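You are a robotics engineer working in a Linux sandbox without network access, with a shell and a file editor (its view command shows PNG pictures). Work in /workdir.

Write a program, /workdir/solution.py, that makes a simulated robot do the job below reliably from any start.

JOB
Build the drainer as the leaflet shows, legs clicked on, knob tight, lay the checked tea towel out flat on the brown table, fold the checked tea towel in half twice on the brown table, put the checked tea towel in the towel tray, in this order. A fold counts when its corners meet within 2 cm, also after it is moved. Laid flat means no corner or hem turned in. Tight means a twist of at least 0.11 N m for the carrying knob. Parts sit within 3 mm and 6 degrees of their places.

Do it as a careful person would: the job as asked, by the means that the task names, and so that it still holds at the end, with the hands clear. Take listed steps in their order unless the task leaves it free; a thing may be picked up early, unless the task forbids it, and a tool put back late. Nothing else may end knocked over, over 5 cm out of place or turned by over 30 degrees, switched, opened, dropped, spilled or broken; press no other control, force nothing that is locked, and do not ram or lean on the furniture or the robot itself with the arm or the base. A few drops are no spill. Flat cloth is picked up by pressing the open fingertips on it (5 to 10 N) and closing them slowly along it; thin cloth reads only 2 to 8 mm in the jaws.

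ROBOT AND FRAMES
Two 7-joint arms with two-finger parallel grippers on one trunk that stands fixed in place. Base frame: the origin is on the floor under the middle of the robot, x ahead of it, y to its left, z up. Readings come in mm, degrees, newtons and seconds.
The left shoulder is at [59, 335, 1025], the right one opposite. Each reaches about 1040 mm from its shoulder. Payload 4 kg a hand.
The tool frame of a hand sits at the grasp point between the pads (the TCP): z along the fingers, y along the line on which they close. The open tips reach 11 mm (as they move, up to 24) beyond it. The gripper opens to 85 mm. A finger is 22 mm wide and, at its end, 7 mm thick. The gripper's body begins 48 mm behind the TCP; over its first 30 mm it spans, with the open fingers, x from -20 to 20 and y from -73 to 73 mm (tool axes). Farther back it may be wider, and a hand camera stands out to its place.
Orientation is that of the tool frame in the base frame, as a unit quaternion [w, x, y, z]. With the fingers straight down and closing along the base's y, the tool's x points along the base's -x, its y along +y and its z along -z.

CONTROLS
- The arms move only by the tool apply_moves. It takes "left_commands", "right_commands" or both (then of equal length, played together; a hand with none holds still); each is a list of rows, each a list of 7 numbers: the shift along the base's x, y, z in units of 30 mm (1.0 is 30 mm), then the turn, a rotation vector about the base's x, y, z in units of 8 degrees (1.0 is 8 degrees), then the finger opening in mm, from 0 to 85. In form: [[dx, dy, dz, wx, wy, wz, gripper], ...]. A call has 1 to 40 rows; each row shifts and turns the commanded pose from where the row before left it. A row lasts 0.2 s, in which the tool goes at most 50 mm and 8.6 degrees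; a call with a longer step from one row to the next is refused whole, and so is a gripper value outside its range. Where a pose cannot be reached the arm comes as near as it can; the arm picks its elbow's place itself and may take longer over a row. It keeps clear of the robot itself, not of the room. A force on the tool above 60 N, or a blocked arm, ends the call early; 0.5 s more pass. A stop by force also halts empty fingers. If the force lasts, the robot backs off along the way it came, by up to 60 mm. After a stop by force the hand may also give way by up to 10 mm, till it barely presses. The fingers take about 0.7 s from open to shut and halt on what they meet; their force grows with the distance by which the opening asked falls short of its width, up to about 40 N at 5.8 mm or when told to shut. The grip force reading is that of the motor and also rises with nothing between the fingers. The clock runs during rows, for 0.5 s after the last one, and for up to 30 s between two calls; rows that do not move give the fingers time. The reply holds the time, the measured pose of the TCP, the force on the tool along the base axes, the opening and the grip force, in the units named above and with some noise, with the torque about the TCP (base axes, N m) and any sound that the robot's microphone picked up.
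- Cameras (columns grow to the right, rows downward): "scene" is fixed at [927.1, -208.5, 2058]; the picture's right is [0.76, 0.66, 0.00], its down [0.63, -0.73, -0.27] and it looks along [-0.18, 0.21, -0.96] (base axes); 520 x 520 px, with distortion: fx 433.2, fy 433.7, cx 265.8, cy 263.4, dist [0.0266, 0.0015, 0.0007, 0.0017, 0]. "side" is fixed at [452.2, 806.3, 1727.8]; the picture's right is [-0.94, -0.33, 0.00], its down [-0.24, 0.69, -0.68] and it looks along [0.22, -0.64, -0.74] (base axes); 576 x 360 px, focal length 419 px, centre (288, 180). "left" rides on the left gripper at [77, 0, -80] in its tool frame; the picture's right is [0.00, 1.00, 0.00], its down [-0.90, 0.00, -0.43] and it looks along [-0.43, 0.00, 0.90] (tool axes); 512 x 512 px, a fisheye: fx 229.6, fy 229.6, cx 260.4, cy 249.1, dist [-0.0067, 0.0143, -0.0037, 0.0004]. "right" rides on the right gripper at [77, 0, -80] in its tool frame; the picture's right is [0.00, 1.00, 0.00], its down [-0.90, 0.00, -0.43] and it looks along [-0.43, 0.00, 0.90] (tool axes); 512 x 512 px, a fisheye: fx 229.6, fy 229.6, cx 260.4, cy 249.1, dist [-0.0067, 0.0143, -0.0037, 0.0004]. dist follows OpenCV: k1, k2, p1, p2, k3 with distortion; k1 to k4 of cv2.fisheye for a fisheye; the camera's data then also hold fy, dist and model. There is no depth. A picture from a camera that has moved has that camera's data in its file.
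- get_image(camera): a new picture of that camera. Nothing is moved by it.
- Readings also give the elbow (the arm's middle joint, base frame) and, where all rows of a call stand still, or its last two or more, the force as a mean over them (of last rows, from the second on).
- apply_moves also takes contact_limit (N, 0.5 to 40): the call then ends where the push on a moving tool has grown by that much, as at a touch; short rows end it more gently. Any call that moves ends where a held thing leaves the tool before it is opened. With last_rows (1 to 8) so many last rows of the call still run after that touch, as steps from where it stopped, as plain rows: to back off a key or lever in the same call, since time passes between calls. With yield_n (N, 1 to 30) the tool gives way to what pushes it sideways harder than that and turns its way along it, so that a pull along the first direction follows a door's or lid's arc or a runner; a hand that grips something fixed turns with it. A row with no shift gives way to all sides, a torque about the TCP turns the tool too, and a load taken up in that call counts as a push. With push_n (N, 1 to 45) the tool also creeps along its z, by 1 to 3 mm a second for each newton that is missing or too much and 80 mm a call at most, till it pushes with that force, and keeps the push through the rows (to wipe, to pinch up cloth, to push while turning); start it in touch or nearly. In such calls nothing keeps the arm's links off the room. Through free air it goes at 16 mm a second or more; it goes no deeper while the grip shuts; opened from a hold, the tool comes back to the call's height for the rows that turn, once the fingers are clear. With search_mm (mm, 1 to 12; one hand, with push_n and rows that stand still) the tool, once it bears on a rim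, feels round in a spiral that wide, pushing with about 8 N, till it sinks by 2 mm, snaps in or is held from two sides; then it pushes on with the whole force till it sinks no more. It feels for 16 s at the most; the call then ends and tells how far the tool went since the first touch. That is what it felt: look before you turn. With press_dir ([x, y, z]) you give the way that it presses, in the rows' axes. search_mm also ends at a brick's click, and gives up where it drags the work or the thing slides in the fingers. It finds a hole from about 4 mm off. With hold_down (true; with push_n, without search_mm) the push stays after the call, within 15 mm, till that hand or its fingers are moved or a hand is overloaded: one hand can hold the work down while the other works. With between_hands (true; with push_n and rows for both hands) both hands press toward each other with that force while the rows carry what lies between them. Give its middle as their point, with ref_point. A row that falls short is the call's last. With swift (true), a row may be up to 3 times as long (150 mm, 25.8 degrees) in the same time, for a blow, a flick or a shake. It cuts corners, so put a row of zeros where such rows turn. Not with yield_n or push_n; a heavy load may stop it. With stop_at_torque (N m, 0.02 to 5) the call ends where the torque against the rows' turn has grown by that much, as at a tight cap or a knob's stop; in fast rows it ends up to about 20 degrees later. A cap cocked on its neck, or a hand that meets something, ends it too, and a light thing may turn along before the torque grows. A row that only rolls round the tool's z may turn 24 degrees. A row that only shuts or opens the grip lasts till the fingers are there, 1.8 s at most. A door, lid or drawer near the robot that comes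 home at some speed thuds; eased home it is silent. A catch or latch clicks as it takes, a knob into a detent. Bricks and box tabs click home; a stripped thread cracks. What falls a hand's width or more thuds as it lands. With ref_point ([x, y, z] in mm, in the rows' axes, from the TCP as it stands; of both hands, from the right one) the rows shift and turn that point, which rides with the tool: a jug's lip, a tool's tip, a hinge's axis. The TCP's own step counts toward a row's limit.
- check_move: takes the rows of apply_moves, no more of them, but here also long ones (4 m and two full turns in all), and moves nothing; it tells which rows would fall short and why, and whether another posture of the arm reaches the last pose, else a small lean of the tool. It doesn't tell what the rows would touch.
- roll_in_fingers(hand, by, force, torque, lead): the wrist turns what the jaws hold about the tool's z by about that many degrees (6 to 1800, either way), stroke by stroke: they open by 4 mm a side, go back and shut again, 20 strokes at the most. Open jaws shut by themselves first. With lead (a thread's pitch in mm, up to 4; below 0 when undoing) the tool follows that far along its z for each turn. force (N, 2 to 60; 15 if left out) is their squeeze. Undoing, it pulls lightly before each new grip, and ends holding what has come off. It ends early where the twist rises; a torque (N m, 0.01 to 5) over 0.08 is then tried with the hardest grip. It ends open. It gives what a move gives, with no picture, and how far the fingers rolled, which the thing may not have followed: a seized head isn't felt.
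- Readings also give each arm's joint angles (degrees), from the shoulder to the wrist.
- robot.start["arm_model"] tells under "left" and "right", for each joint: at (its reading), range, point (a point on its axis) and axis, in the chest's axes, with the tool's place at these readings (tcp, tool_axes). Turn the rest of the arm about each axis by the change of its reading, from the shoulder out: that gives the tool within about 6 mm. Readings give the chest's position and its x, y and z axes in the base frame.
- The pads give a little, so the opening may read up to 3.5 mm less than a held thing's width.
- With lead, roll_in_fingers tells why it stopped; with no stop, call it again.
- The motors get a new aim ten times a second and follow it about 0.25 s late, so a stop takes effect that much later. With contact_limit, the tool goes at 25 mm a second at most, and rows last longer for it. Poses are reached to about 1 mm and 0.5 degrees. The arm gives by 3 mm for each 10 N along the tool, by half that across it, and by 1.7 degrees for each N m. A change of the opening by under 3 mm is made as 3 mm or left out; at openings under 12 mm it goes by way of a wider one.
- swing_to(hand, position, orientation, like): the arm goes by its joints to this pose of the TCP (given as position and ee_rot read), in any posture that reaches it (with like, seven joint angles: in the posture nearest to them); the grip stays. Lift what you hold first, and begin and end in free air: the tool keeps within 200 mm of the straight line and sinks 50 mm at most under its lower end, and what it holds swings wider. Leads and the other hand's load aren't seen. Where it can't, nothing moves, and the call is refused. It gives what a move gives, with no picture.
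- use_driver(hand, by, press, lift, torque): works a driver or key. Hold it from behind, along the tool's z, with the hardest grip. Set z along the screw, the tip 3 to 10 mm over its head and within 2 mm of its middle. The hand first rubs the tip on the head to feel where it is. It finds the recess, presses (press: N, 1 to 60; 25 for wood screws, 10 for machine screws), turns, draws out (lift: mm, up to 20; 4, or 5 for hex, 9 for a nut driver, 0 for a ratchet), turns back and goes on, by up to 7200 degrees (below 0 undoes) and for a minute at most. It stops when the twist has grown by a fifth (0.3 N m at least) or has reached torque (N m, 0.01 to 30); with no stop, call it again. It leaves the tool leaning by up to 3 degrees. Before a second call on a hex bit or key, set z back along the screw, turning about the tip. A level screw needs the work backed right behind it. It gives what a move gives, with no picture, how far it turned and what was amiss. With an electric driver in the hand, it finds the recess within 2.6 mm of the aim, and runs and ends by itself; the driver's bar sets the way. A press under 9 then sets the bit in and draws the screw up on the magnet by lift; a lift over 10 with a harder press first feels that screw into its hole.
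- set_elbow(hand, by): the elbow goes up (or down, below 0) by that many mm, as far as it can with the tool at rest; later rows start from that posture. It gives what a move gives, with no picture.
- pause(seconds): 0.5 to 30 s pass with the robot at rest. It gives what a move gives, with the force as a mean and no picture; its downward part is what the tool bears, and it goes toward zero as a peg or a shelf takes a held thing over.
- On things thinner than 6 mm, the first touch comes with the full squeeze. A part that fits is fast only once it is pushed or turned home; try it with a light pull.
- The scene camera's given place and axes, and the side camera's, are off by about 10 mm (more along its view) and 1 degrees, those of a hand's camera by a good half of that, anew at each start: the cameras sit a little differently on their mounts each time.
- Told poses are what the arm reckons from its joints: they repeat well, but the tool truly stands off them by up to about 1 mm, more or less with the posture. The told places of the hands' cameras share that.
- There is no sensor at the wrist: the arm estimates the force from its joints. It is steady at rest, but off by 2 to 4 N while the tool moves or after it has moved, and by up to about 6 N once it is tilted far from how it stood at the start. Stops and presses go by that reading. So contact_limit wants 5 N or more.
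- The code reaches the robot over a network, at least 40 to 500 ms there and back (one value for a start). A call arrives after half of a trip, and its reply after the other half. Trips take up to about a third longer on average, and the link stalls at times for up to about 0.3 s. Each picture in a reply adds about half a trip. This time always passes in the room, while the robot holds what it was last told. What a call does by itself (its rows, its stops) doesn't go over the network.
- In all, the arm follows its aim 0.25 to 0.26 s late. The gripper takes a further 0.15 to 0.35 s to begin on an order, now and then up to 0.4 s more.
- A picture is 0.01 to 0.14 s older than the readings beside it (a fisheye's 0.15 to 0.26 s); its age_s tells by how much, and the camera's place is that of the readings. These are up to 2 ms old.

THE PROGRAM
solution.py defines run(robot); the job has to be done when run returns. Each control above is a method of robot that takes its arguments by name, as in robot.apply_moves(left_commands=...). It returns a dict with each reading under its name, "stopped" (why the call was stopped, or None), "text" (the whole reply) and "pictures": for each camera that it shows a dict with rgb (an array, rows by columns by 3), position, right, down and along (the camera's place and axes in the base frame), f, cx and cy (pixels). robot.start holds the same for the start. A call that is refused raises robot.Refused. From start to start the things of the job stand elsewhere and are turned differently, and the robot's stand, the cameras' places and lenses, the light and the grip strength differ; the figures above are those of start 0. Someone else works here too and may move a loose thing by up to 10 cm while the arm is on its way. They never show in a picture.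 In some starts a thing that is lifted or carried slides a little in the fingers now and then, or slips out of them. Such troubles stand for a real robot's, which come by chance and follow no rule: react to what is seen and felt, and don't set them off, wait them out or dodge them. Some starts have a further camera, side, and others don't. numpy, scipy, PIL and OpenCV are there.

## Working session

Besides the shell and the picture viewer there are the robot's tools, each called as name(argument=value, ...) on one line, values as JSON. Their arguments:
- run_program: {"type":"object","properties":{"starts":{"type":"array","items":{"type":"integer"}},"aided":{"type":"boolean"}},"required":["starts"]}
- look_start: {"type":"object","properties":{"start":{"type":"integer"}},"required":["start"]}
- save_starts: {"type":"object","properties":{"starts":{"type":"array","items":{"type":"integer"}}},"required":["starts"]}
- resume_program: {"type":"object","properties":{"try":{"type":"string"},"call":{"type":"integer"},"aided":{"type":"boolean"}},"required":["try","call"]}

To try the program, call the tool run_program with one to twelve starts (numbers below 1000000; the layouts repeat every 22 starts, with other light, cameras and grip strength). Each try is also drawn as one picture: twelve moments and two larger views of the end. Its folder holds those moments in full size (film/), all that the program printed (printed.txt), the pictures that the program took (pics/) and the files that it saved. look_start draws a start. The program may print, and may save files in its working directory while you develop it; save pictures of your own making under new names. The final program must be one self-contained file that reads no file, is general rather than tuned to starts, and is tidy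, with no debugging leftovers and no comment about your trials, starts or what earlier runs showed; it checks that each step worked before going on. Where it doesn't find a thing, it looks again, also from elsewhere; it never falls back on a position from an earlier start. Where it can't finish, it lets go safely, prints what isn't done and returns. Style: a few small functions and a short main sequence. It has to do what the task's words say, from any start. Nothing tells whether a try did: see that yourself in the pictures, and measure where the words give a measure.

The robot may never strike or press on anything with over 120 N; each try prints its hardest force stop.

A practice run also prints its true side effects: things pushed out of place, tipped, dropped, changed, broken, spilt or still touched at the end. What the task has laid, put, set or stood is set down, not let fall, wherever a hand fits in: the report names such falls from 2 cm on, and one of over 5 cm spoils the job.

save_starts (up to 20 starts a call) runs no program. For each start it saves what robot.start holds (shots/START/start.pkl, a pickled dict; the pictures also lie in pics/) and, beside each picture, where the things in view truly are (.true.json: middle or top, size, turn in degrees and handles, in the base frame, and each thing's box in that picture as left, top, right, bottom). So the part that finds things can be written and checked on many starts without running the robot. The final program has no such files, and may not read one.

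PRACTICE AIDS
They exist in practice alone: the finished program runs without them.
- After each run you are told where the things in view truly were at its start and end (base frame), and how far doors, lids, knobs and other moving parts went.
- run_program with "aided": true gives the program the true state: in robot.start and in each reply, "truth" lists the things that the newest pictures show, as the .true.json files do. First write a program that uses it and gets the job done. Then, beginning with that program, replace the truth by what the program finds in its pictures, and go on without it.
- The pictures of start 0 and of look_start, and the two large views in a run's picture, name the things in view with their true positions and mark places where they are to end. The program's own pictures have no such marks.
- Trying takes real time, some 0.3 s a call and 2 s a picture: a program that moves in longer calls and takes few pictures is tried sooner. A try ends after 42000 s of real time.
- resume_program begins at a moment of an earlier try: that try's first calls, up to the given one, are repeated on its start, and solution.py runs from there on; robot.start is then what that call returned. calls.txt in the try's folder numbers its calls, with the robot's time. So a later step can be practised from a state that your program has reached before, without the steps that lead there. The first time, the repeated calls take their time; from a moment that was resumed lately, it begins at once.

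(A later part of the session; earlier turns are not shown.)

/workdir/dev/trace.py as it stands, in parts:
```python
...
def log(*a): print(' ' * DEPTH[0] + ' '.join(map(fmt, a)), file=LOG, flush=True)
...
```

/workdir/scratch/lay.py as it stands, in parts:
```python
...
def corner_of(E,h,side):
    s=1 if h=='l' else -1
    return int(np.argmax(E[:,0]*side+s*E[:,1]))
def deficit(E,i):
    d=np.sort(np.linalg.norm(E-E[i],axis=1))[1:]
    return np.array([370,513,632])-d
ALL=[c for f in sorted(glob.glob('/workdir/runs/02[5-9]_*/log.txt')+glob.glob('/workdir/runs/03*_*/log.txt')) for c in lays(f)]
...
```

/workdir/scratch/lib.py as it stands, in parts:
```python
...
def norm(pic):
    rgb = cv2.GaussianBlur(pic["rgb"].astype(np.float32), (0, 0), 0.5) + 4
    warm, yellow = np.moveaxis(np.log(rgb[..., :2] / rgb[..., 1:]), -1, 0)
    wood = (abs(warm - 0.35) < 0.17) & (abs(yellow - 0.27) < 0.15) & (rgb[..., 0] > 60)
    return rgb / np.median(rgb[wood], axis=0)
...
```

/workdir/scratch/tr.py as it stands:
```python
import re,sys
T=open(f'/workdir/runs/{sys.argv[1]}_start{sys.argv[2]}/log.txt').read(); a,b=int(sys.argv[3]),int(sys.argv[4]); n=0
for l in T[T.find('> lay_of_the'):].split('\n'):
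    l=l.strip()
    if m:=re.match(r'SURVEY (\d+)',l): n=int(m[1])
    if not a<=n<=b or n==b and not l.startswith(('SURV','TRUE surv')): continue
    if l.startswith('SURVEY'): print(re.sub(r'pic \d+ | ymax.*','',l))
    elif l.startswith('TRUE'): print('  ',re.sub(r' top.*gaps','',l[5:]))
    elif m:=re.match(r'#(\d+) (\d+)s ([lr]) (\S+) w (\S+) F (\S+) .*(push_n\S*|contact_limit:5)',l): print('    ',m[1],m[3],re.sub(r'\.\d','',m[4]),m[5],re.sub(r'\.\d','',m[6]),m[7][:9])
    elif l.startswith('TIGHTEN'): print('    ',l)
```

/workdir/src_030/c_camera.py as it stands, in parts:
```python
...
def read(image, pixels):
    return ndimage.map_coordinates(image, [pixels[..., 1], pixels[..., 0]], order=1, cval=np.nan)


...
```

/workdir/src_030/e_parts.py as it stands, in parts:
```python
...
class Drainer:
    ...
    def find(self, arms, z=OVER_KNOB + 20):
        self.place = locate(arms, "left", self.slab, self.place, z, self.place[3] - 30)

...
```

```bash
cd /workdir && cat > scratch/lay2.py <<'P'
exec(open('/workdir/scratch/lay.py').read().split("if __name__")[0])
for side in (-1,1):
  for h in 'lr':
    out=[]
    for c in ALL:
        if c['side']==side and abs(c['ahead'])<12 and c['area']>(.95 if side<0 else .7) and c['pin'][h]:
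            i=corner_of(c['before'],h,side); sg=1 if h=='l' else -1
            p,E,w,F,k=c['pin'][h][0]
            g=c['ev'][k] if k<len(c['ev']) else None
            if g is None or g[0]!='gather': continue
            off=np.int32((E[i]-p)[:2]*[side,sg])
            if off[0]<-5 or off[1]<15: continue
            out.append((off[0],off[1],w,g[2][h][1],len(c['pin'][h])))
    print(side,h,len(out),' '.join('[%d,%d]%.1f>%.1f%s'%(*o[:4],'*'*(o[4]>1)) for o in sorted(out)))
P
python3 scratch/lay2.py; python3 scratch/tr.py 030 222 5 12 | cut -c1-200
```

```text
-1 l 22 [-2,26]5.5>0.0* [-2,27]0.0>0.0* [-1,28]0.0>0.0* [-1,30]0.0>0.0* [3,30]6.5>2.3 [3,30]7.6>1.9 [3,34]5.0>5.0* [3,46]0.0>0.0* [4,32]1.6>2.0 [4,36]5.6>0.0* [4,37]5.6>5.9* [4,59]5.9>0.0* [5,32]0.0>0.0* [5,54]5.9>0.0* [6,46]1.7>1.7 [6,52]0.7>0.7 [7,30]2.4>2.4 [7,36]6.4>2.0 [8,31]0.0>0.0* [8,34]0.0>0.0* [10,32]1.9>1.9 [10,36]2.0>2.0
-1 r 23 [2,37]2.0>2.0 [3,137]0.0>0.0* [5,31]2.0>2.0 [5,34]6.8>2.0 [6,32]2.0>2.0 [6,32]5.6>2.0 [6,32]6.8>2.0 [6,36]5.0>2.3 [6,39]2.3>2.3 [7,30]2.3>2.3 [7,32]4.4>2.1 [7,33]5.2>2.0 [7,34]6.7>2.2 [7,35]5.0>5.0* [7,37]2.3>1.9 [8,31]2.3>2.3 [8,32]5.2>1.9 [8,32]5.5>2.2 [8,34]2.3>2.3 [8,38]2.3>2.3 [9,30]2.2>2.2 [9,32]2.2>2.2 [10,32]4.8>1.9
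1 l 48 [1,37]4.0>2.0 [6,24]5.9>1.9 [7,23]0.0>0.0* [8,15]1.9>1.9 [8,36]2.0>2.0 [8,39]6.3>2.2 [10,37]2.0>2.3 [10,37]6.3>5.9* [10,38]5.5>2.1 [10,39]0.0>0.0* [10,39]5.6>5.6* [10,45]0.0>0.0* [11,37]5.4>2.4 [11,39]5.3>2.0 [12,30]1.6>1.6 [12,30]1.8>1.0 [12,30]2.4>2.4 [12,32]8.1>0.0* [12,34]5.3>2.3 [12,35]2.3>2.3 [12,37]6.8>2.4 [12,40]5.0>2.3 [12,42]2.3>2.3 [13,25]0.0>0.0* [13,32]2.0>2.0 [13,33]2.0>2.0 [13,33]2.1>2.1 [13,36]6.0>2.0 [13,37]1.5>1.5 [13,37]6.5>2.0 [13,38]5.2>2.0 [13,38]5.3>0.0* [13,39]5.5>2.5 [13,41]2.3>2.3 [14,33]6.4>2.0 [14,39]2.3>2.3 [14,41]2.5>2.5 [15,28]2.3>2.3 [15,30]2.0>2.0 [15,35]2.0>2.4 [15,37]2.4>2.4 [16,26]2.0>2.0 [16,36]7.7>0.0* [16,37]2.5>2.5 [17,28]2.1>2.1 [18,39]4.4>0.0* [19,30]2.5>2.5 [20,38]2.4>2.4
1 r 45 [-1,33]5.9>0.0* [0,32]1.7>1.7 [4,31]0.0>0.0* [8,20]2.0>2.0 [10,23]5.0>2.0 [11,21]5.3>5.3* [12,30]2.3>2.3 [12,35]6.3>5.5* [12,39]5.2>1.2* [13,28]2.2>2.2 [13,31]2.2>2.2 [13,31]2.4>2.4 [13,34]7.0>2.2 [13,36]2.3>2.3 [13,37]5.6>0.0* [13,39]7.2>2.4 [14,18]5.6>0.0* [14,26]6.0>2.0 [14,33]2.4>2.4 [14,35]2.4>2.4 [14,35]6.5>2.1 [14,36]2.4>2.4 [14,36]2.4>2.4 [14,36]6.8>2.4 [14,37]6.8>0.0* [14,38]5.0>0.7* [14,41]2.4>2.4 [15,27]2.2>2.2 [15,32]6.3>3.3* [15,33]2.2>2.2 [15,33]2.4>2.4 [15,33]2.4>2.4 [15,36]6.5>1.6 [15,38]2.3>2.3 [15,38]7.2>2.3 [15,41]2.5>2.5 [15,41]2.7>2.3 [16,35]2.3>2.3 [16,37]6.8>1.9 [16,40]2.4>2.4 [17,30]2.4>2.4 [17,36]6.0>2.4 [17,38]5.3>2.4 [18,35]7.6>2.3 [19,35]4.0>2.4
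SURVEY 5 head 0.78 ((876,256),(514,250),(520,-262),(888,-252)) sides (508,362,512,368) area 1.017 blunt 0.32
   survey ((879,257,741),(890,-256,741),(518,-262,741),(514,252,741)) (513,632,372,365,632,514)
     506 l [696,239,765] 3.6/5 [0,-1,9] push_n:8,
     506 r [705,-243,765] 2.4/45 [0,0,8] push_n:8,
   gather ((875,259,741),(875,-257,741),(533,-259,742),(547,255,741)) (516,620,342,328,608,514)
   carry_between ((518,257,741),(534,-259,743),(527,-250,743),(552,263,741)) (516,507,11,34,522,513)
SURVEY 6 head 1.26 ((702,258),(518,254),(536,-258),(714,-254)) sides (512,184,512,178) area 0.514 blunt 0.33
   survey ((518,257,741),(534,-259,743),(527,-250,743),(552,263,741)) (516,507,11,34,522,513)
     521 l [584,-23,767] 0.0/36 [0,2,9] push_n:10
     521 r [923,-36,766] 0.0/24 [-2,-3,9] push_n:10
SURVEY 7 head 87.72 ((520,64),(516,-114),(966,-124),(970,58)) sides (450,178,450,182) area 0.451 blunt 0.33
   survey ((515,-118,741),(1031,-120,743),(1022,-126,743),(509,-87,741)) (516,507,10,31,523,514)
     530 r [533,-24,752] 86.3/3 [3,-0,9] push_n:10
SURVEY 8 head -90.00 ((976,-114),(966,68),(474,64),(484,-110)) sides (492,182,492,174) area 0.491 blunt 0.33
   survey ((477,-115,732),(989,-111,743),(980,-116,743),(473,-86,726)) (512,503,10,29,516,508)
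     TIGHTEN {left:(3.20,10.50),right:(2.80,9.50)} {left:(2.40,44.80),right:(2.00,44.70)}
   carry_end ((502,-113,1030),(842,-113,743),(833,-118,743),(497,-81,1038)) (444,438,10,33,455,448)
   carry_end ((441,-113,1150),(445,-83,641),(438,-94,655),(436,-80,1157)) (509,495,19,34,516,502)
   carry_end ((657,-113,891),(559,-97,741),(571,-111,741),(653,-81,899)) (179,172,18,33,184,180)
   carry_end ((628,-115,866),(559,-97,741),(571,-111,741),(628,-82,874)) (143,137,18,33,150,147)
   carry_end ((578,-109,822),(559,-97,741),(571,-111,741),(577,-77,829)) (84,81,18,32,92,94)
   carry_end ((550,-107,769),(554,-96,740),(567,-111,741),(550,-75,776)) (31,33,19,32,41,53)
SURVEY 9 head -88.93 ((800,-104),(792,86),(532,72),(536,-106)) sides (264,190,260,178) area 0.262 blunt 0.31
   survey ((533,-107,741),(554,-97,741),(567,-111,741),(530,-79,741)) (23,34,19,28,30,48)
SURVEY 10 head -88.93 ((800,-104),(792,86),(532,70),(536,-106)) sides (264,190,260,176) area 0.261 blunt 0.31
   survey ((533,-107,741),(554,-97,741),(567,-111,741),(530,-79,741)) (23,34,19,28,30,48)
     587 r [533,-17,754] 86.3/4 [2,-0,10] push_n:10
SURVEY 11 head -86.93 ((734,-94),(724,94),(464,74),(486,-102)) sides (248,188,260,177) area 0.253 blunt 0.35
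   survey ((474,-105,731),(491,-95,740),(504,-108,741),(472,-78,730)) (21,31,18,27,27,45)
     TIGHTEN {left:(5.60,6.10),right:(2.80,7.20)} {left:(3.60,45.00),right:(2.40,45.30)}
   carry_end ((500,-104,1032),(512,-95,1017),(482,89,878),(497,-79,1036)) (21,247,232,25,29,231)
   carry_end ((783,-522,1043),(802,-513,1038),(816,-320,896),(779,-497,1045)) (21,251,240,25,28,234)
   carry_end ((613,-510,808),(622,-501,791),(685,-312,747),(612,-485,813)) (21,219,204,25,28,199)
   carry_end ((580,-508,780),(589,-498,762),(668,-312,745),(580,-483,784)) (22,217,202,25,28,196)
SURVEY 12 head 87.14 ((568,-326),(558,-504),(798,-516),(824,-334)) sides (256,178,240,183) area 0.251 blunt 0.35
   survey ((556,-508,745),(573,-498,745),(662,-312,745),(554,-487,746)) (19,222,206,21,21,205)
```

```bash
cd /workdir && cat > scratch/lay3.py <<'P'
exec(open('/workdir/scratch/lay.py').read().split("if __name__")[0])
for c in ALL:
    if c['side']==-1 and abs(c['ahead'])<12 and c['area']>.93:
        cb=[e[1] for e in c['ev'] if e[0]=='carry_between']
        if len(cb)<3: continue
        i,j=(corner_of(c['before'],h,1) for h in 'lr'); d=lambda E:int(np.linalg.norm(E[i]-E[j]))
        print(c['f'].split('/')[-2].replace('start','')+':%d'%c['n'],'far hem',d(c['before']),'hang',d(cb[1]),'end',d(cb[2]),'after',d(c['after']),'def',np.int32(deficit(c['before'],i)).tolist(),np.int32(deficit(c['before'],j)).tolist(),'z',c['before'][[i,j],2],c['after'][[i,j],2])
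P
python3 scratch/lay3.py
cat > scratch/fo.py <<'P'
import re,glob,numpy as np
from ast import literal_eval as ev
for f in sorted(glob.glob('/workdir/runs/02[5-9]_*/log.txt')+glob.glob('/workdir/runs/03*_*/log.txt')):
    T=open(f).read(); out=[]
    for key in ('< fold_across','< put_in_tray'):
        k=T.find(key)
        if k<0: break
        m=re.search(r'TRUE survey (\S+) top',T[k:]) if 'across' in key else (list(re.finditer(r'TRUE survey (\S+) top',T[:k])) or [None])[-1]
        if m:
            E=np.array(ev(m[1]),float); out.append(str(np.int32(E[:,:2]-E[:,:2].mean(0)).T.tolist()).replace(' ','')+' max %d'%max(np.linalg.norm(a-b) for a in E for b in E))
    if out: print(f.split('/')[-2].replace('start',''),'B' if '(80,115' in T[:300] else 'A',*out)
P
python3 scratch/fo.py
```

```text
025_203:18 far hem 483 hang 449 end 477 after 477 def [-1, 29, 49] [27, 29, 49] z [744. 744.] [744. 744.]
025_204:15 far hem 446 hang 475 end 468 after 468 def [69, 66, 91] [-1, 66, 20] z [759. 741.] [749. 741.]
025_204:17 far hem 447 hang 451 end 500 after 500 def [11, 65, 55] [-2, 65, 8] z [746. 741.] [745. 741.]
025_204:19 far hem 497 hang 480 end 445 after 445 def [89, 15, 65] [2, 15, 6] z [756. 741.] [749. 741.]
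025_206:5 far hem 451 hang 498 end 513 after 513 def [0, 61, 45] [-3, 61, 44] z [744. 741.] [741. 741.]
025_207:16 far hem 503 hang 493 end 511 after 511 def [43, 9, 24] [36, 9, 41] z [741. 742.] [741. 741.]
025_207:18 far hem 487 hang 482 end 473 after 473 def [2, 25, 8] [71, 25, 67] z [741. 741.] [741. 743.]
027_203:4 far hem 400 hang 464 end 492 after 496 def [34, 112, 109] [4, 112, 15] z [741. 754.] [741. 753.]
027_210:3 far hem 453 hang 468 end 464 after 49 def [17, 59, 58] [0, 59, 0] z [742. 742.] [741. 756.]
028_215:3 far hem 498 hang 505 end 474 after 471 def [6, 14, 21] [1, 14, 16] z [741. 742.] [741. 741.]
028_215:5 far hem 493 hang 497 end 469 after 469 def [7, 19, 25] [3, 19, 17] z [741. 741.] [742. 741.]
030_222:3 far hem 468 hang 482 end 505 after 505 def [-2, 44, -1] [78, 44, 90] z [741. 741.] [741. 741.]
030_223:7 far hem 506 hang 487 end 485 after 486 def [17, 6, 18] [0, 6, -4] z [749. 741.] [741. 741.]
030_223:9 far hem 485 hang 478 end 499 after 497 def [27, 27, 39] [-1, 27, 0] z [741. 741.] [741. 741.]
030_223:11 far hem 476 hang 456 end 458 after 457 def [39, 36, 60] [0, 36, -5] z [741. 741.] [741. 741.]
030_223:13 far hem 407 hang 467 end 459 after 460 def [25, 105, 113] [-2, 105, 13] z [742. 741.] [741. 741.]
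030_224:8 far hem 508 hang 488 end 485 after 484 def [7, 4, 4] [8, 4, 13] z [741. 741.] [741. 741.]
030_224:10 far hem 490 hang 483 end 481 after 481 def [-1, 22, -1] [1, 22, 21] z [741. 741.] [741. 741.]
030_224:12 far hem 454 hang 477 end 470 after 469 def [2, 58, 13] [28, 58, 69] z [741. 741.] [741. 741.]
030_226:3 far hem 493 hang 489 end 498 after 495 def [1, 19, 1] [20, 19, 27] z [741. 741.] [741. 741.]
030_226:5 far hem 497 hang 491 end 499 after 499 def [-4, 15, -5] [17, 15, 28] z [741. 741.] [741. 741.]
030_226:7 far hem 497 hang 487 end 499 after 498 def [-4, 15, -6] [15, 15, 24] z [741. 741.] [741. 741.]
030_226:9 far hem 498 hang 497 end 499 after 499 def [7, 14, -5] [12, 14, 34] z [741. 741.] [741. 741.]
030_226:11 far hem 492 hang 491 end 493 after 492 def [0, 20, 5] [9, 20, 20] z [741. 741.] [741. 741.]
030_227:3 far hem 434 hang 457 end 478 after 477 def [6, 78, 63] [0, 78, 52] z [743. 741.] [763. 741.]
030_227:16 far hem 512 hang 499 end 513 after 513 def [11, 0, 0] [1, 0, 16] z [741. 746.] [747. 745.]
030_228:3 far hem 505 hang 492 end 505 after 505 def [-4, 7, 9] [8, 7, -1] z [741. 741.] [741. 741.]
030_228:5 far hem 509 hang 383 end 405 after 405 def [-3, 3, 1] [-1, 3, -2] z [743. 741.] [741. 742.]
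025_201 A [[-2,0,2,-1],[4,-2,-7,5]] max 14 [[-1,-2,0,3],[6,-3,-8,5]] max 15
025_202 A [[-1,1,2,-1],[6,-1,-6,1]] max 13 [[-3,-1,2,2],[5,-1,-4,0]] max 11
025_203 A [[0,-1,0,2],[0,3,-2,-2]] max 8 [[0,-3,-2,6],[1,2,-1,-2]] max 11
025_204 A [[-2,0,1,1],[5,-2,-6,3]] max 11 [[0,-3,-2,5],[6,-3,-6,3]] max 13
025_205 A [[-2,0,1,2],[2,0,-2,-1]] max 7 [[-1,-2,-1,6],[3,0,-2,-1]] max 10
025_206 A [[-2,0,0,2],[2,1,-4,0]] max 12 [[-1,-2,-2,6],[2,0,-3,0]] max 12
025_207 A [[-3,1,1,0],[3,0,-5,2]] max 10 [[-2,-2,1,4],[3,-2,-2,1]] max 11
025_208 A [[-1,0,0,0],[3,0,-4,1]] max 12 [[-1,-1,0,3],[2,0,-3,1]] max 9
027_211 A [[-3,2,1,0],[6,-1,-7,2]] max 14
028_212 A [[0,0,1,0],[4,-2,-5,3]] max 11 [[0,-3,-1,5],[4,-2,-4,2]] max 12
028_214 A [[0,-1,0,2],[2,0,-3,0]] max 6 [[-1,-1,-2,6],[4,0,-4,0]] max 10
028_218 A [[-1,1,1,0],[2,0,-4,0]] max 8 [[-2,-1,1,1],[3,0,-3,0]] max 9
028_219 A [[-2,0,1,0],[4,0,-5,2]] max 12 [[-1,-1,1,2],[4,-1,-4,1]] max 9
028_220 A [[-2,0,0,0],[2,3,-4,-1]] max 10 [[-3,-1,1,2],[2,2,-2,-2]] max 8
030_1004 A [[-7,4,5,-1],[6,-2,-2,-1]] max 16 [[-6,0,2,3],[7,-2,-4,-1]] max 14
030_1005 B [[-8,6,6,-5],[0,2,-2,-1]] max 15 [[-6,2,3,0],[1,1,-2,-1]] max 11
030_1010 B [[-6,5,6,-5],[4,0,-3,-1]] max 15 [[-6,2,5,-1],[3,0,-3,-1]] max 14
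030_222 B [[-13,8,21,-16],[-8,1,-12,19]] max 48 [[-30,-13,75,-32],[-56,-46,139,-35]] max 222
030_225 B [[-10,9,9,-8],[4,-1,-3,1]] max 20 [[-8,5,5,-2],[4,-1,-4,1]] max 16
030_227 B [[-8,6,5,-4],[2,2,-2,-2]] max 16 [[-5,3,1,1],[1,2,-2,-2]] max 10
```

```bash
cd /workdir && ls src dev && wc -l src/*.py && cat mk.sh
```

```text
dev:
base0.py
cam.py
clear.py
cloth0.py
ctrace.py
dbg.py
dtrace.py
exp1.py
exp10.py
exp11.py
exp12.py
exp13.py
exp14.py
exp2.py
exp3.py
exp4.py
exp5.py
exp6.py
exp7.py
exp8.py
exp9.py
fake.py
kin.py
mont.py
trace.py

src:
a_head.py
b_motion.py
c_camera.py
d_sight.py
e_parts.py
f_cloth.py
z_main.py
   34 src/a_head.py
  165 src/b_motion.py
   53 src/c_camera.py
  243 src/d_sight.py
  597 src/e_parts.py
  507 src/f_cloth.py
   29 src/z_main.py
 1628 total
cd /workdir; cat src/[a-z]_*.py "$@" > solution.py; python3 -m py_compile solution.py && wc -l solution.py
```

```bash
cd /workdir && cat src/a_head.py src/b_motion.py src/c_camera.py src/z_main.py
```

```text
from collections import namedtuple
from contextlib import suppress
from itertools import product

import cv2
import numpy as np
from scipy import ndimage, optimize
from scipy.spatial.transform import Rotation

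HANDS = ("left", "right")
SIDE = {"left": 1, "right": -1}
SHOULDER = {hand: np.array([59.0, 335.0 * SIDE[hand], 1025.0]) for hand in HANDS}
FINGERS_DOWN = Rotation.from_quat([0, 1, 0, 0])
DOWN = [0, 0, -1]
TIP = 24.0            # from the TCP to the shut fingertips
HAND_LENGTH = 333.5   # from the wrist to the shut fingertips
REACH = 710.0         # from the shoulder to the wrist
WRIST_DOWN = [15, 22, 20, 90, -10, 68, 0]   # joint angles of two postures with the elbow up
WRIST_BACK = [-5, 25, 0, 112, 100, -60, 5]
TABLE = 740.0
OVER_CUPS = TABLE + 110
OVER_KNOB = TABLE + 175


class Unfinished(Exception):
    """A step cannot be done."""


class Missing(Unfinished):
    """A part is not to be found, neither standing nor fallen."""


class Lost(Exception):
    """A part is not where it should be: it has left the fingers, or none is standing."""


# ---------------------------------------------------------------- motion
# A pose holds the place of the shut fingertips, the hand's yaw, and its lean:
# a level vector that points where the fingers point, as long as the angle.

def unit(degrees):
    return np.array([np.cos(np.radians(degrees)), np.sin(np.radians(degrees))])


def bearing(v):
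    return np.degrees(np.arctan2(v[1], v[0]))


def wrap(degrees, period=360.0):
    return (degrees + period / 2) % period - period / 2


def leaning(lean):
    return Rotation.from_rotvec([lean[1], -lean[0], 0], degrees=True)


def turn_of(pose):
    return leaning(pose[4:6]) * Rotation.from_euler("z", pose[3], degrees=True) * FINGERS_DOWN


def posed(tip, turn, rough_yaw):
    """The pose with this turn; its yaw is the one within half a turn of `rough_yaw`."""
    along = turn.apply([0, 0, 1])
    lean = unit(bearing(along)) * np.degrees(np.arccos(np.clip(-along[2], -1, 1)))
    yaw = bearing((leaning(lean).inv() * turn).apply([-1, 0, 0]))
    return np.array([*tip, rough_yaw + wrap(yaw - rough_yaw), *lean])


def tip_loss(width):
    """How much shorter the fingers are at this opening."""
    return np.interp(width, [16, 34, 52, 85], [0, 1, 3.7, 13])


def shifted(pose, x=0.0, y=0.0, z=0.0):
    return pose + np.array([x, y, z, 0, 0, 0])


def raised(pose, z):
    return shifted(pose, z=max(0.0, z - pose[2]))


def wrist_of(pose):
    return pose[:3] - turn_of(pose).apply([0, 0, HAND_LENGTH])


def reach_needed(hand, pose):
    return np.linalg.norm(wrist_of(pose) - SHOULDER[hand])


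def in_reach(hand, pose, towards=None):
    """The pose, leaning on `towards` (or away from the shoulder) as far as it takes to reach it."""
    way = np.r_[0, 0, 0, 0, unit(bearing(pose[:2] - SHOULDER[hand][:2]) if towards is None else towards)]
    while reach_needed(hand, pose) > REACH and np.linalg.norm(pose[4:]) < 80:
        pose = pose + way
    return pose


def pose_of(hand, xy, z, heading=0.0, lean=(0.0, 0.0), towards=None):
    """A pose in reach with the hand's camera on the side of `heading`."""
    return in_reach(hand, np.array([xy[0], xy[1], z, heading + 180 * SIDE[hand], *lean], float), towards)


class Arms:
    """Plays paths of poses on the two arms and keeps the newest readings."""

    def __init__(self, robot):
        self.robot = robot
        self.carried = None   # the width of the part in the left hand
        self.opening = {h: float(np.clip(robot.start[h + "_width"], 0, 85)) for h in HANDS}
        self.aim = {h: np.zeros(6) for h in HANDS}
        self.mount = {h: np.zeros(6) for h in HANDS}
        self.take_afresh(robot.start)

    def pose(self, hand):
        w, x, y, z = self.reply[hand + "_ee_rot"]
        turn = Rotation.from_quat([x, y, z, w])
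        return posed(self.reply[hand + "_position"] + turn.apply([0, 0, TIP]), turn, self.aim[hand][3])

    def width(self, hand):
        return self.reply[hand + "_width"]

    def heard(self, sound):
        return any(line.startswith("heard") and sound in line for line in self.reply["text"].splitlines())

    def take(self, reply, exact=False):
        """Note a reply. After a plain move the aim is only nudged towards the noisy reading."""
        self.reply = reply
        for hand in HANDS:
            error = self.pose(hand) - self.aim[hand]
            self.aim[hand] += error * (0.3 if exact and np.abs(error).max() < 2.5 else 1.0)

    def take_afresh(self, reply):
        """Note a reply after any turn of the hands, both pointing down; the joints tell which way round they are wound."""
        for hand in HANDS:
            forearm = np.array(reply[hand + "_position"][:2]) - reply[hand + "_elbow"][:2]
            self.aim[hand][3] = bearing(forearm) + SIDE[hand] * (180 - reply[hand + "_joint angles"][6])
        self.take(reply)

    def row(self, hand, pose, opening):
        before, after = turn_of(self.aim[hand]), turn_of(pose)
        shift = pose[:3] - self.aim[hand][:3] - after.apply([0, 0, TIP]) + before.apply([0, 0, TIP])
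        turn = (after * before.inv()).as_rotvec(degrees=True)
        self.aim[hand], self.opening[hand] = np.array(pose, float), opening
        shift, turn = shift / max(1, np.linalg.norm(shift) / 49), turn / max(1, np.linalg.norm(turn) / 8.5)
        return [*map(float, shift / 30), *map(float, turn / 8), float(opening)]

    def play(self, tracks, **options):
        """Play one pose and opening per row for each hand; False if that was cut short."""
        for first in range(0, len(next(iter(tracks.values()))), 40):
            yaws = {hand: self.aim[hand][3] for hand in tracks}
            commands = {hand + "_commands": [self.row(hand, *step) for step in track[first:first + 40]]
                        for hand, track in tracks.items()}
            reply = self.robot.apply_moves(**commands, **options)
            for hand in tracks if reply["stopped"] else ():
                self.aim[hand][3] = (self.aim[hand][3] + yaws[hand]) / 2
            self.take(reply, exact=not reply["stopped"] and "push_n" not in options)
            if self.carried and abs(self.width("left") - self.carried) > 4:
                self.carried = None
                raise Lost
            if reply["stopped"] or "out of reach" in reply["text"]:
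                return False
        return True

    def move(self, paths, opening=None, step=45.0, turn=8.0, **options):
        """Move each hand in `paths` through its poses, the hands keeping pace with each other."""
        paths = {h: [self.aim[h], *np.atleast_2d(p)] for h, p in paths.items()}
        tracks = {h: [] for h in paths}
        for k in range(1, len(next(iter(paths.values())))):
            spans = [p[k] - p[k - 1] for p in paths.values()]
            rows = max(max(np.linalg.norm(s[:3]) / step, np.linalg.norm(s[3:]) / turn) for s in spans)
            shares = np.linspace(0, 1, max(1, int(np.ceil(rows))) + 1)[1:]
            for (hand, path), span in zip(paths.items(), spans):
                width = self.opening[hand] if opening is None else opening
                tracks[hand] += [(path[k - 1] + s * span, width) for s in shares]
        return self.play(tracks, **options)

    def swing(self, hand, pose, posture):
        """Go to a pose in free air: by the joints, to the posture nearest to the given one, or else straight."""
        turn = turn_of(pose)
        try:
            reply = self.robot.swing_to(hand=hand, position=(pose[:3] - turn.apply([0, 0, TIP])).tolist(),
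                                        orientation=np.roll(turn.as_quat(), 1).tolist(), like=posture)
        except self.robot.Refused:
            self.move({hand: pose})
        else:
            self.aim[hand] = pose.copy()
            self.take(reply)

    def lift_elbow(self, hand):
        self.take(self.robot.set_elbow(hand=hand, by=300), exact=True)

    def fingers(self, hands, openings, **options):
        """Stand still while the fingers go through these openings, one per row."""
        return self.play({h: [(self.aim[h].copy(), w) for w in openings] for h in hands}, **options)

    def picture(self, hand):
        self.robot.pause(seconds=0.5)
        pic = remounted(self.robot.get_image(camera=hand)["pictures"][hand], self.mount[hand])
        return dict(pic, **tints(pic))


# ---------------------------------------------------------------- cameras

def project(pic, points):
    """Pixels (column, row) of points in the base frame, in a hand's fisheye picture."""
    local = (np.asarray(points, float) - pic["position"]) @ np.array([pic["right"], pic["down"], pic["along"]]).T
    radius = np.linalg.norm(local[..., :2], axis=-1, keepdims=True) + 1e-9
    angle = np.arctan2(radius, local[..., 2:])
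    scale = angle * np.polyval([*pic["dist"][::-1], 1], angle ** 2) / radius
    return local[..., :2] * scale * [pic["f"], pic["fy"]] + [pic["cx"], pic["cy"]]


def remounted(pic, mount):
    """The picture with its camera shifted and turned in its own axes."""
    axes = np.array([pic["right"], pic["down"], pic["along"]])
    right, down, along = Rotation.from_rotvec(mount[3:], degrees=True).as_matrix().T @ axes
    return dict(pic, position=pic["position"] + mount[:3] @ axes, right=right, down=down, along=along)


def read(image, pixels):
    return ndimage.map_coordinates(image, [pixels[..., 1], pixels[..., 0]], order=1, cval=np.nan)


def sample(pic, image, points):
    return read(image, project(pic, points))


def grid(low, high, z, grain):
    x, y = np.meshgrid(np.arange(low[0], high[0], grain), np.arange(low[1], high[1], grain), indexing="ij")
    return np.stack([x, y, np.full(x.shape, float(z))], -1)


def disc(radius):
    return cv2.getStructuringElement(cv2.MORPH_ELLIPSE, (2 * int(radius) + 1,) * 2)


def tints(pic):
    """Images that are about 1 on things of a colour and 0 on the table's wood; nan where the gripper may be."""
    rgb = cv2.GaussianBlur(pic["rgb"].astype(np.float32), (0, 0), 0.5) + 4
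    warm, yellow = np.moveaxis(np.log(rgb[..., :2] / rgb[..., 1:]), -1, 0)
    wood = (abs(warm - 0.35) < 0.17) & (abs(yellow - 0.27) < 0.15) & (rgb[..., 0] > 60)
    r, g, b = np.moveaxis(rgb / np.median(rgb[wood], axis=0), -1, 0)
    green = np.clip(np.log(g / r) * 2 - 0.9, 0, 1) * (b < 1.35 * g)
    no_cup = 1 - cv2.dilate(cv2.morphologyEx(green, cv2.MORPH_CLOSE, disc(4)), disc(1))
    images = {"green": green, "light": (b - 1) / 1.5, "blue": np.minimum(1, np.log(b / g) / 0.7), "wood": 1 + np.log(r / b) / 0.6,
              "yellow": np.clip(np.log(g / b) / 0.35, 0, 1) * np.clip(2 * g - 1, 0, 1),
              "pale": np.clip(np.log(b / r) / 0.35, 0, 1) * np.clip(2 * b - 2, 0, 1) * (1 - green),
              "dark": np.clip(np.minimum(0.6 - 0.92 * r + 0.32 * b + 0.9 * np.log(b / r), 2.2 - b), 0, 1) * no_cup,
              "red": np.log(r / g) - np.maximum(0, np.log(g / b)), "white": (g - 1) / 1.3 * (r > 1.1)}
    rows, columns = np.indices(r.shape) - np.reshape([pic["cy"], pic["cx"]], (2, 1, 1))
    hidden = (np.hypot(rows, columns) > 1.08 * pic["f"]) | (rows > 0.16 * pic["f"])
    return {name: np.where(hidden, np.nan, image) for name, image in images.items()}


# ---------------------------------------------------------------- the job

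def clear_hands(arms):
    """Set down what a hand still holds, open both and take them out of the way."""
    arms.carried = None
    for hand in HANDS:
        if arms.opening[hand] == 0 and arms.width(hand) > 0.25:
            pose = arms.aim[hand]
            arms.move({hand: np.r_[max(pose[0], 560), pose[1], TABLE + 10, pose[3:]]}, contact_limit=7)
            arms.fingers([hand], [min(85, arms.width(hand) + 16)])
        arms.move({hand: overhead(arms, hand)})
        park(arms, hand)


def run(robot):
    arms = Arms(robot)
    to_do = ["build the drainer", "lay the towel flat, fold it twice and put it in the tray"]
    try:
        for hand in HANDS:
            arms.swing(hand, park_pose(hand), WRIST_DOWN)
        drainer = build_drainer(arms)
        to_do.pop(0)
        finish_towel(arms, drainer)
        to_do.pop(0)
    except (Unfinished, robot.Refused) as trouble:
        print(f"Stopped, as {trouble}. Not done: {'; '.join(to_do)}.")
    clear_hands(arms)
```

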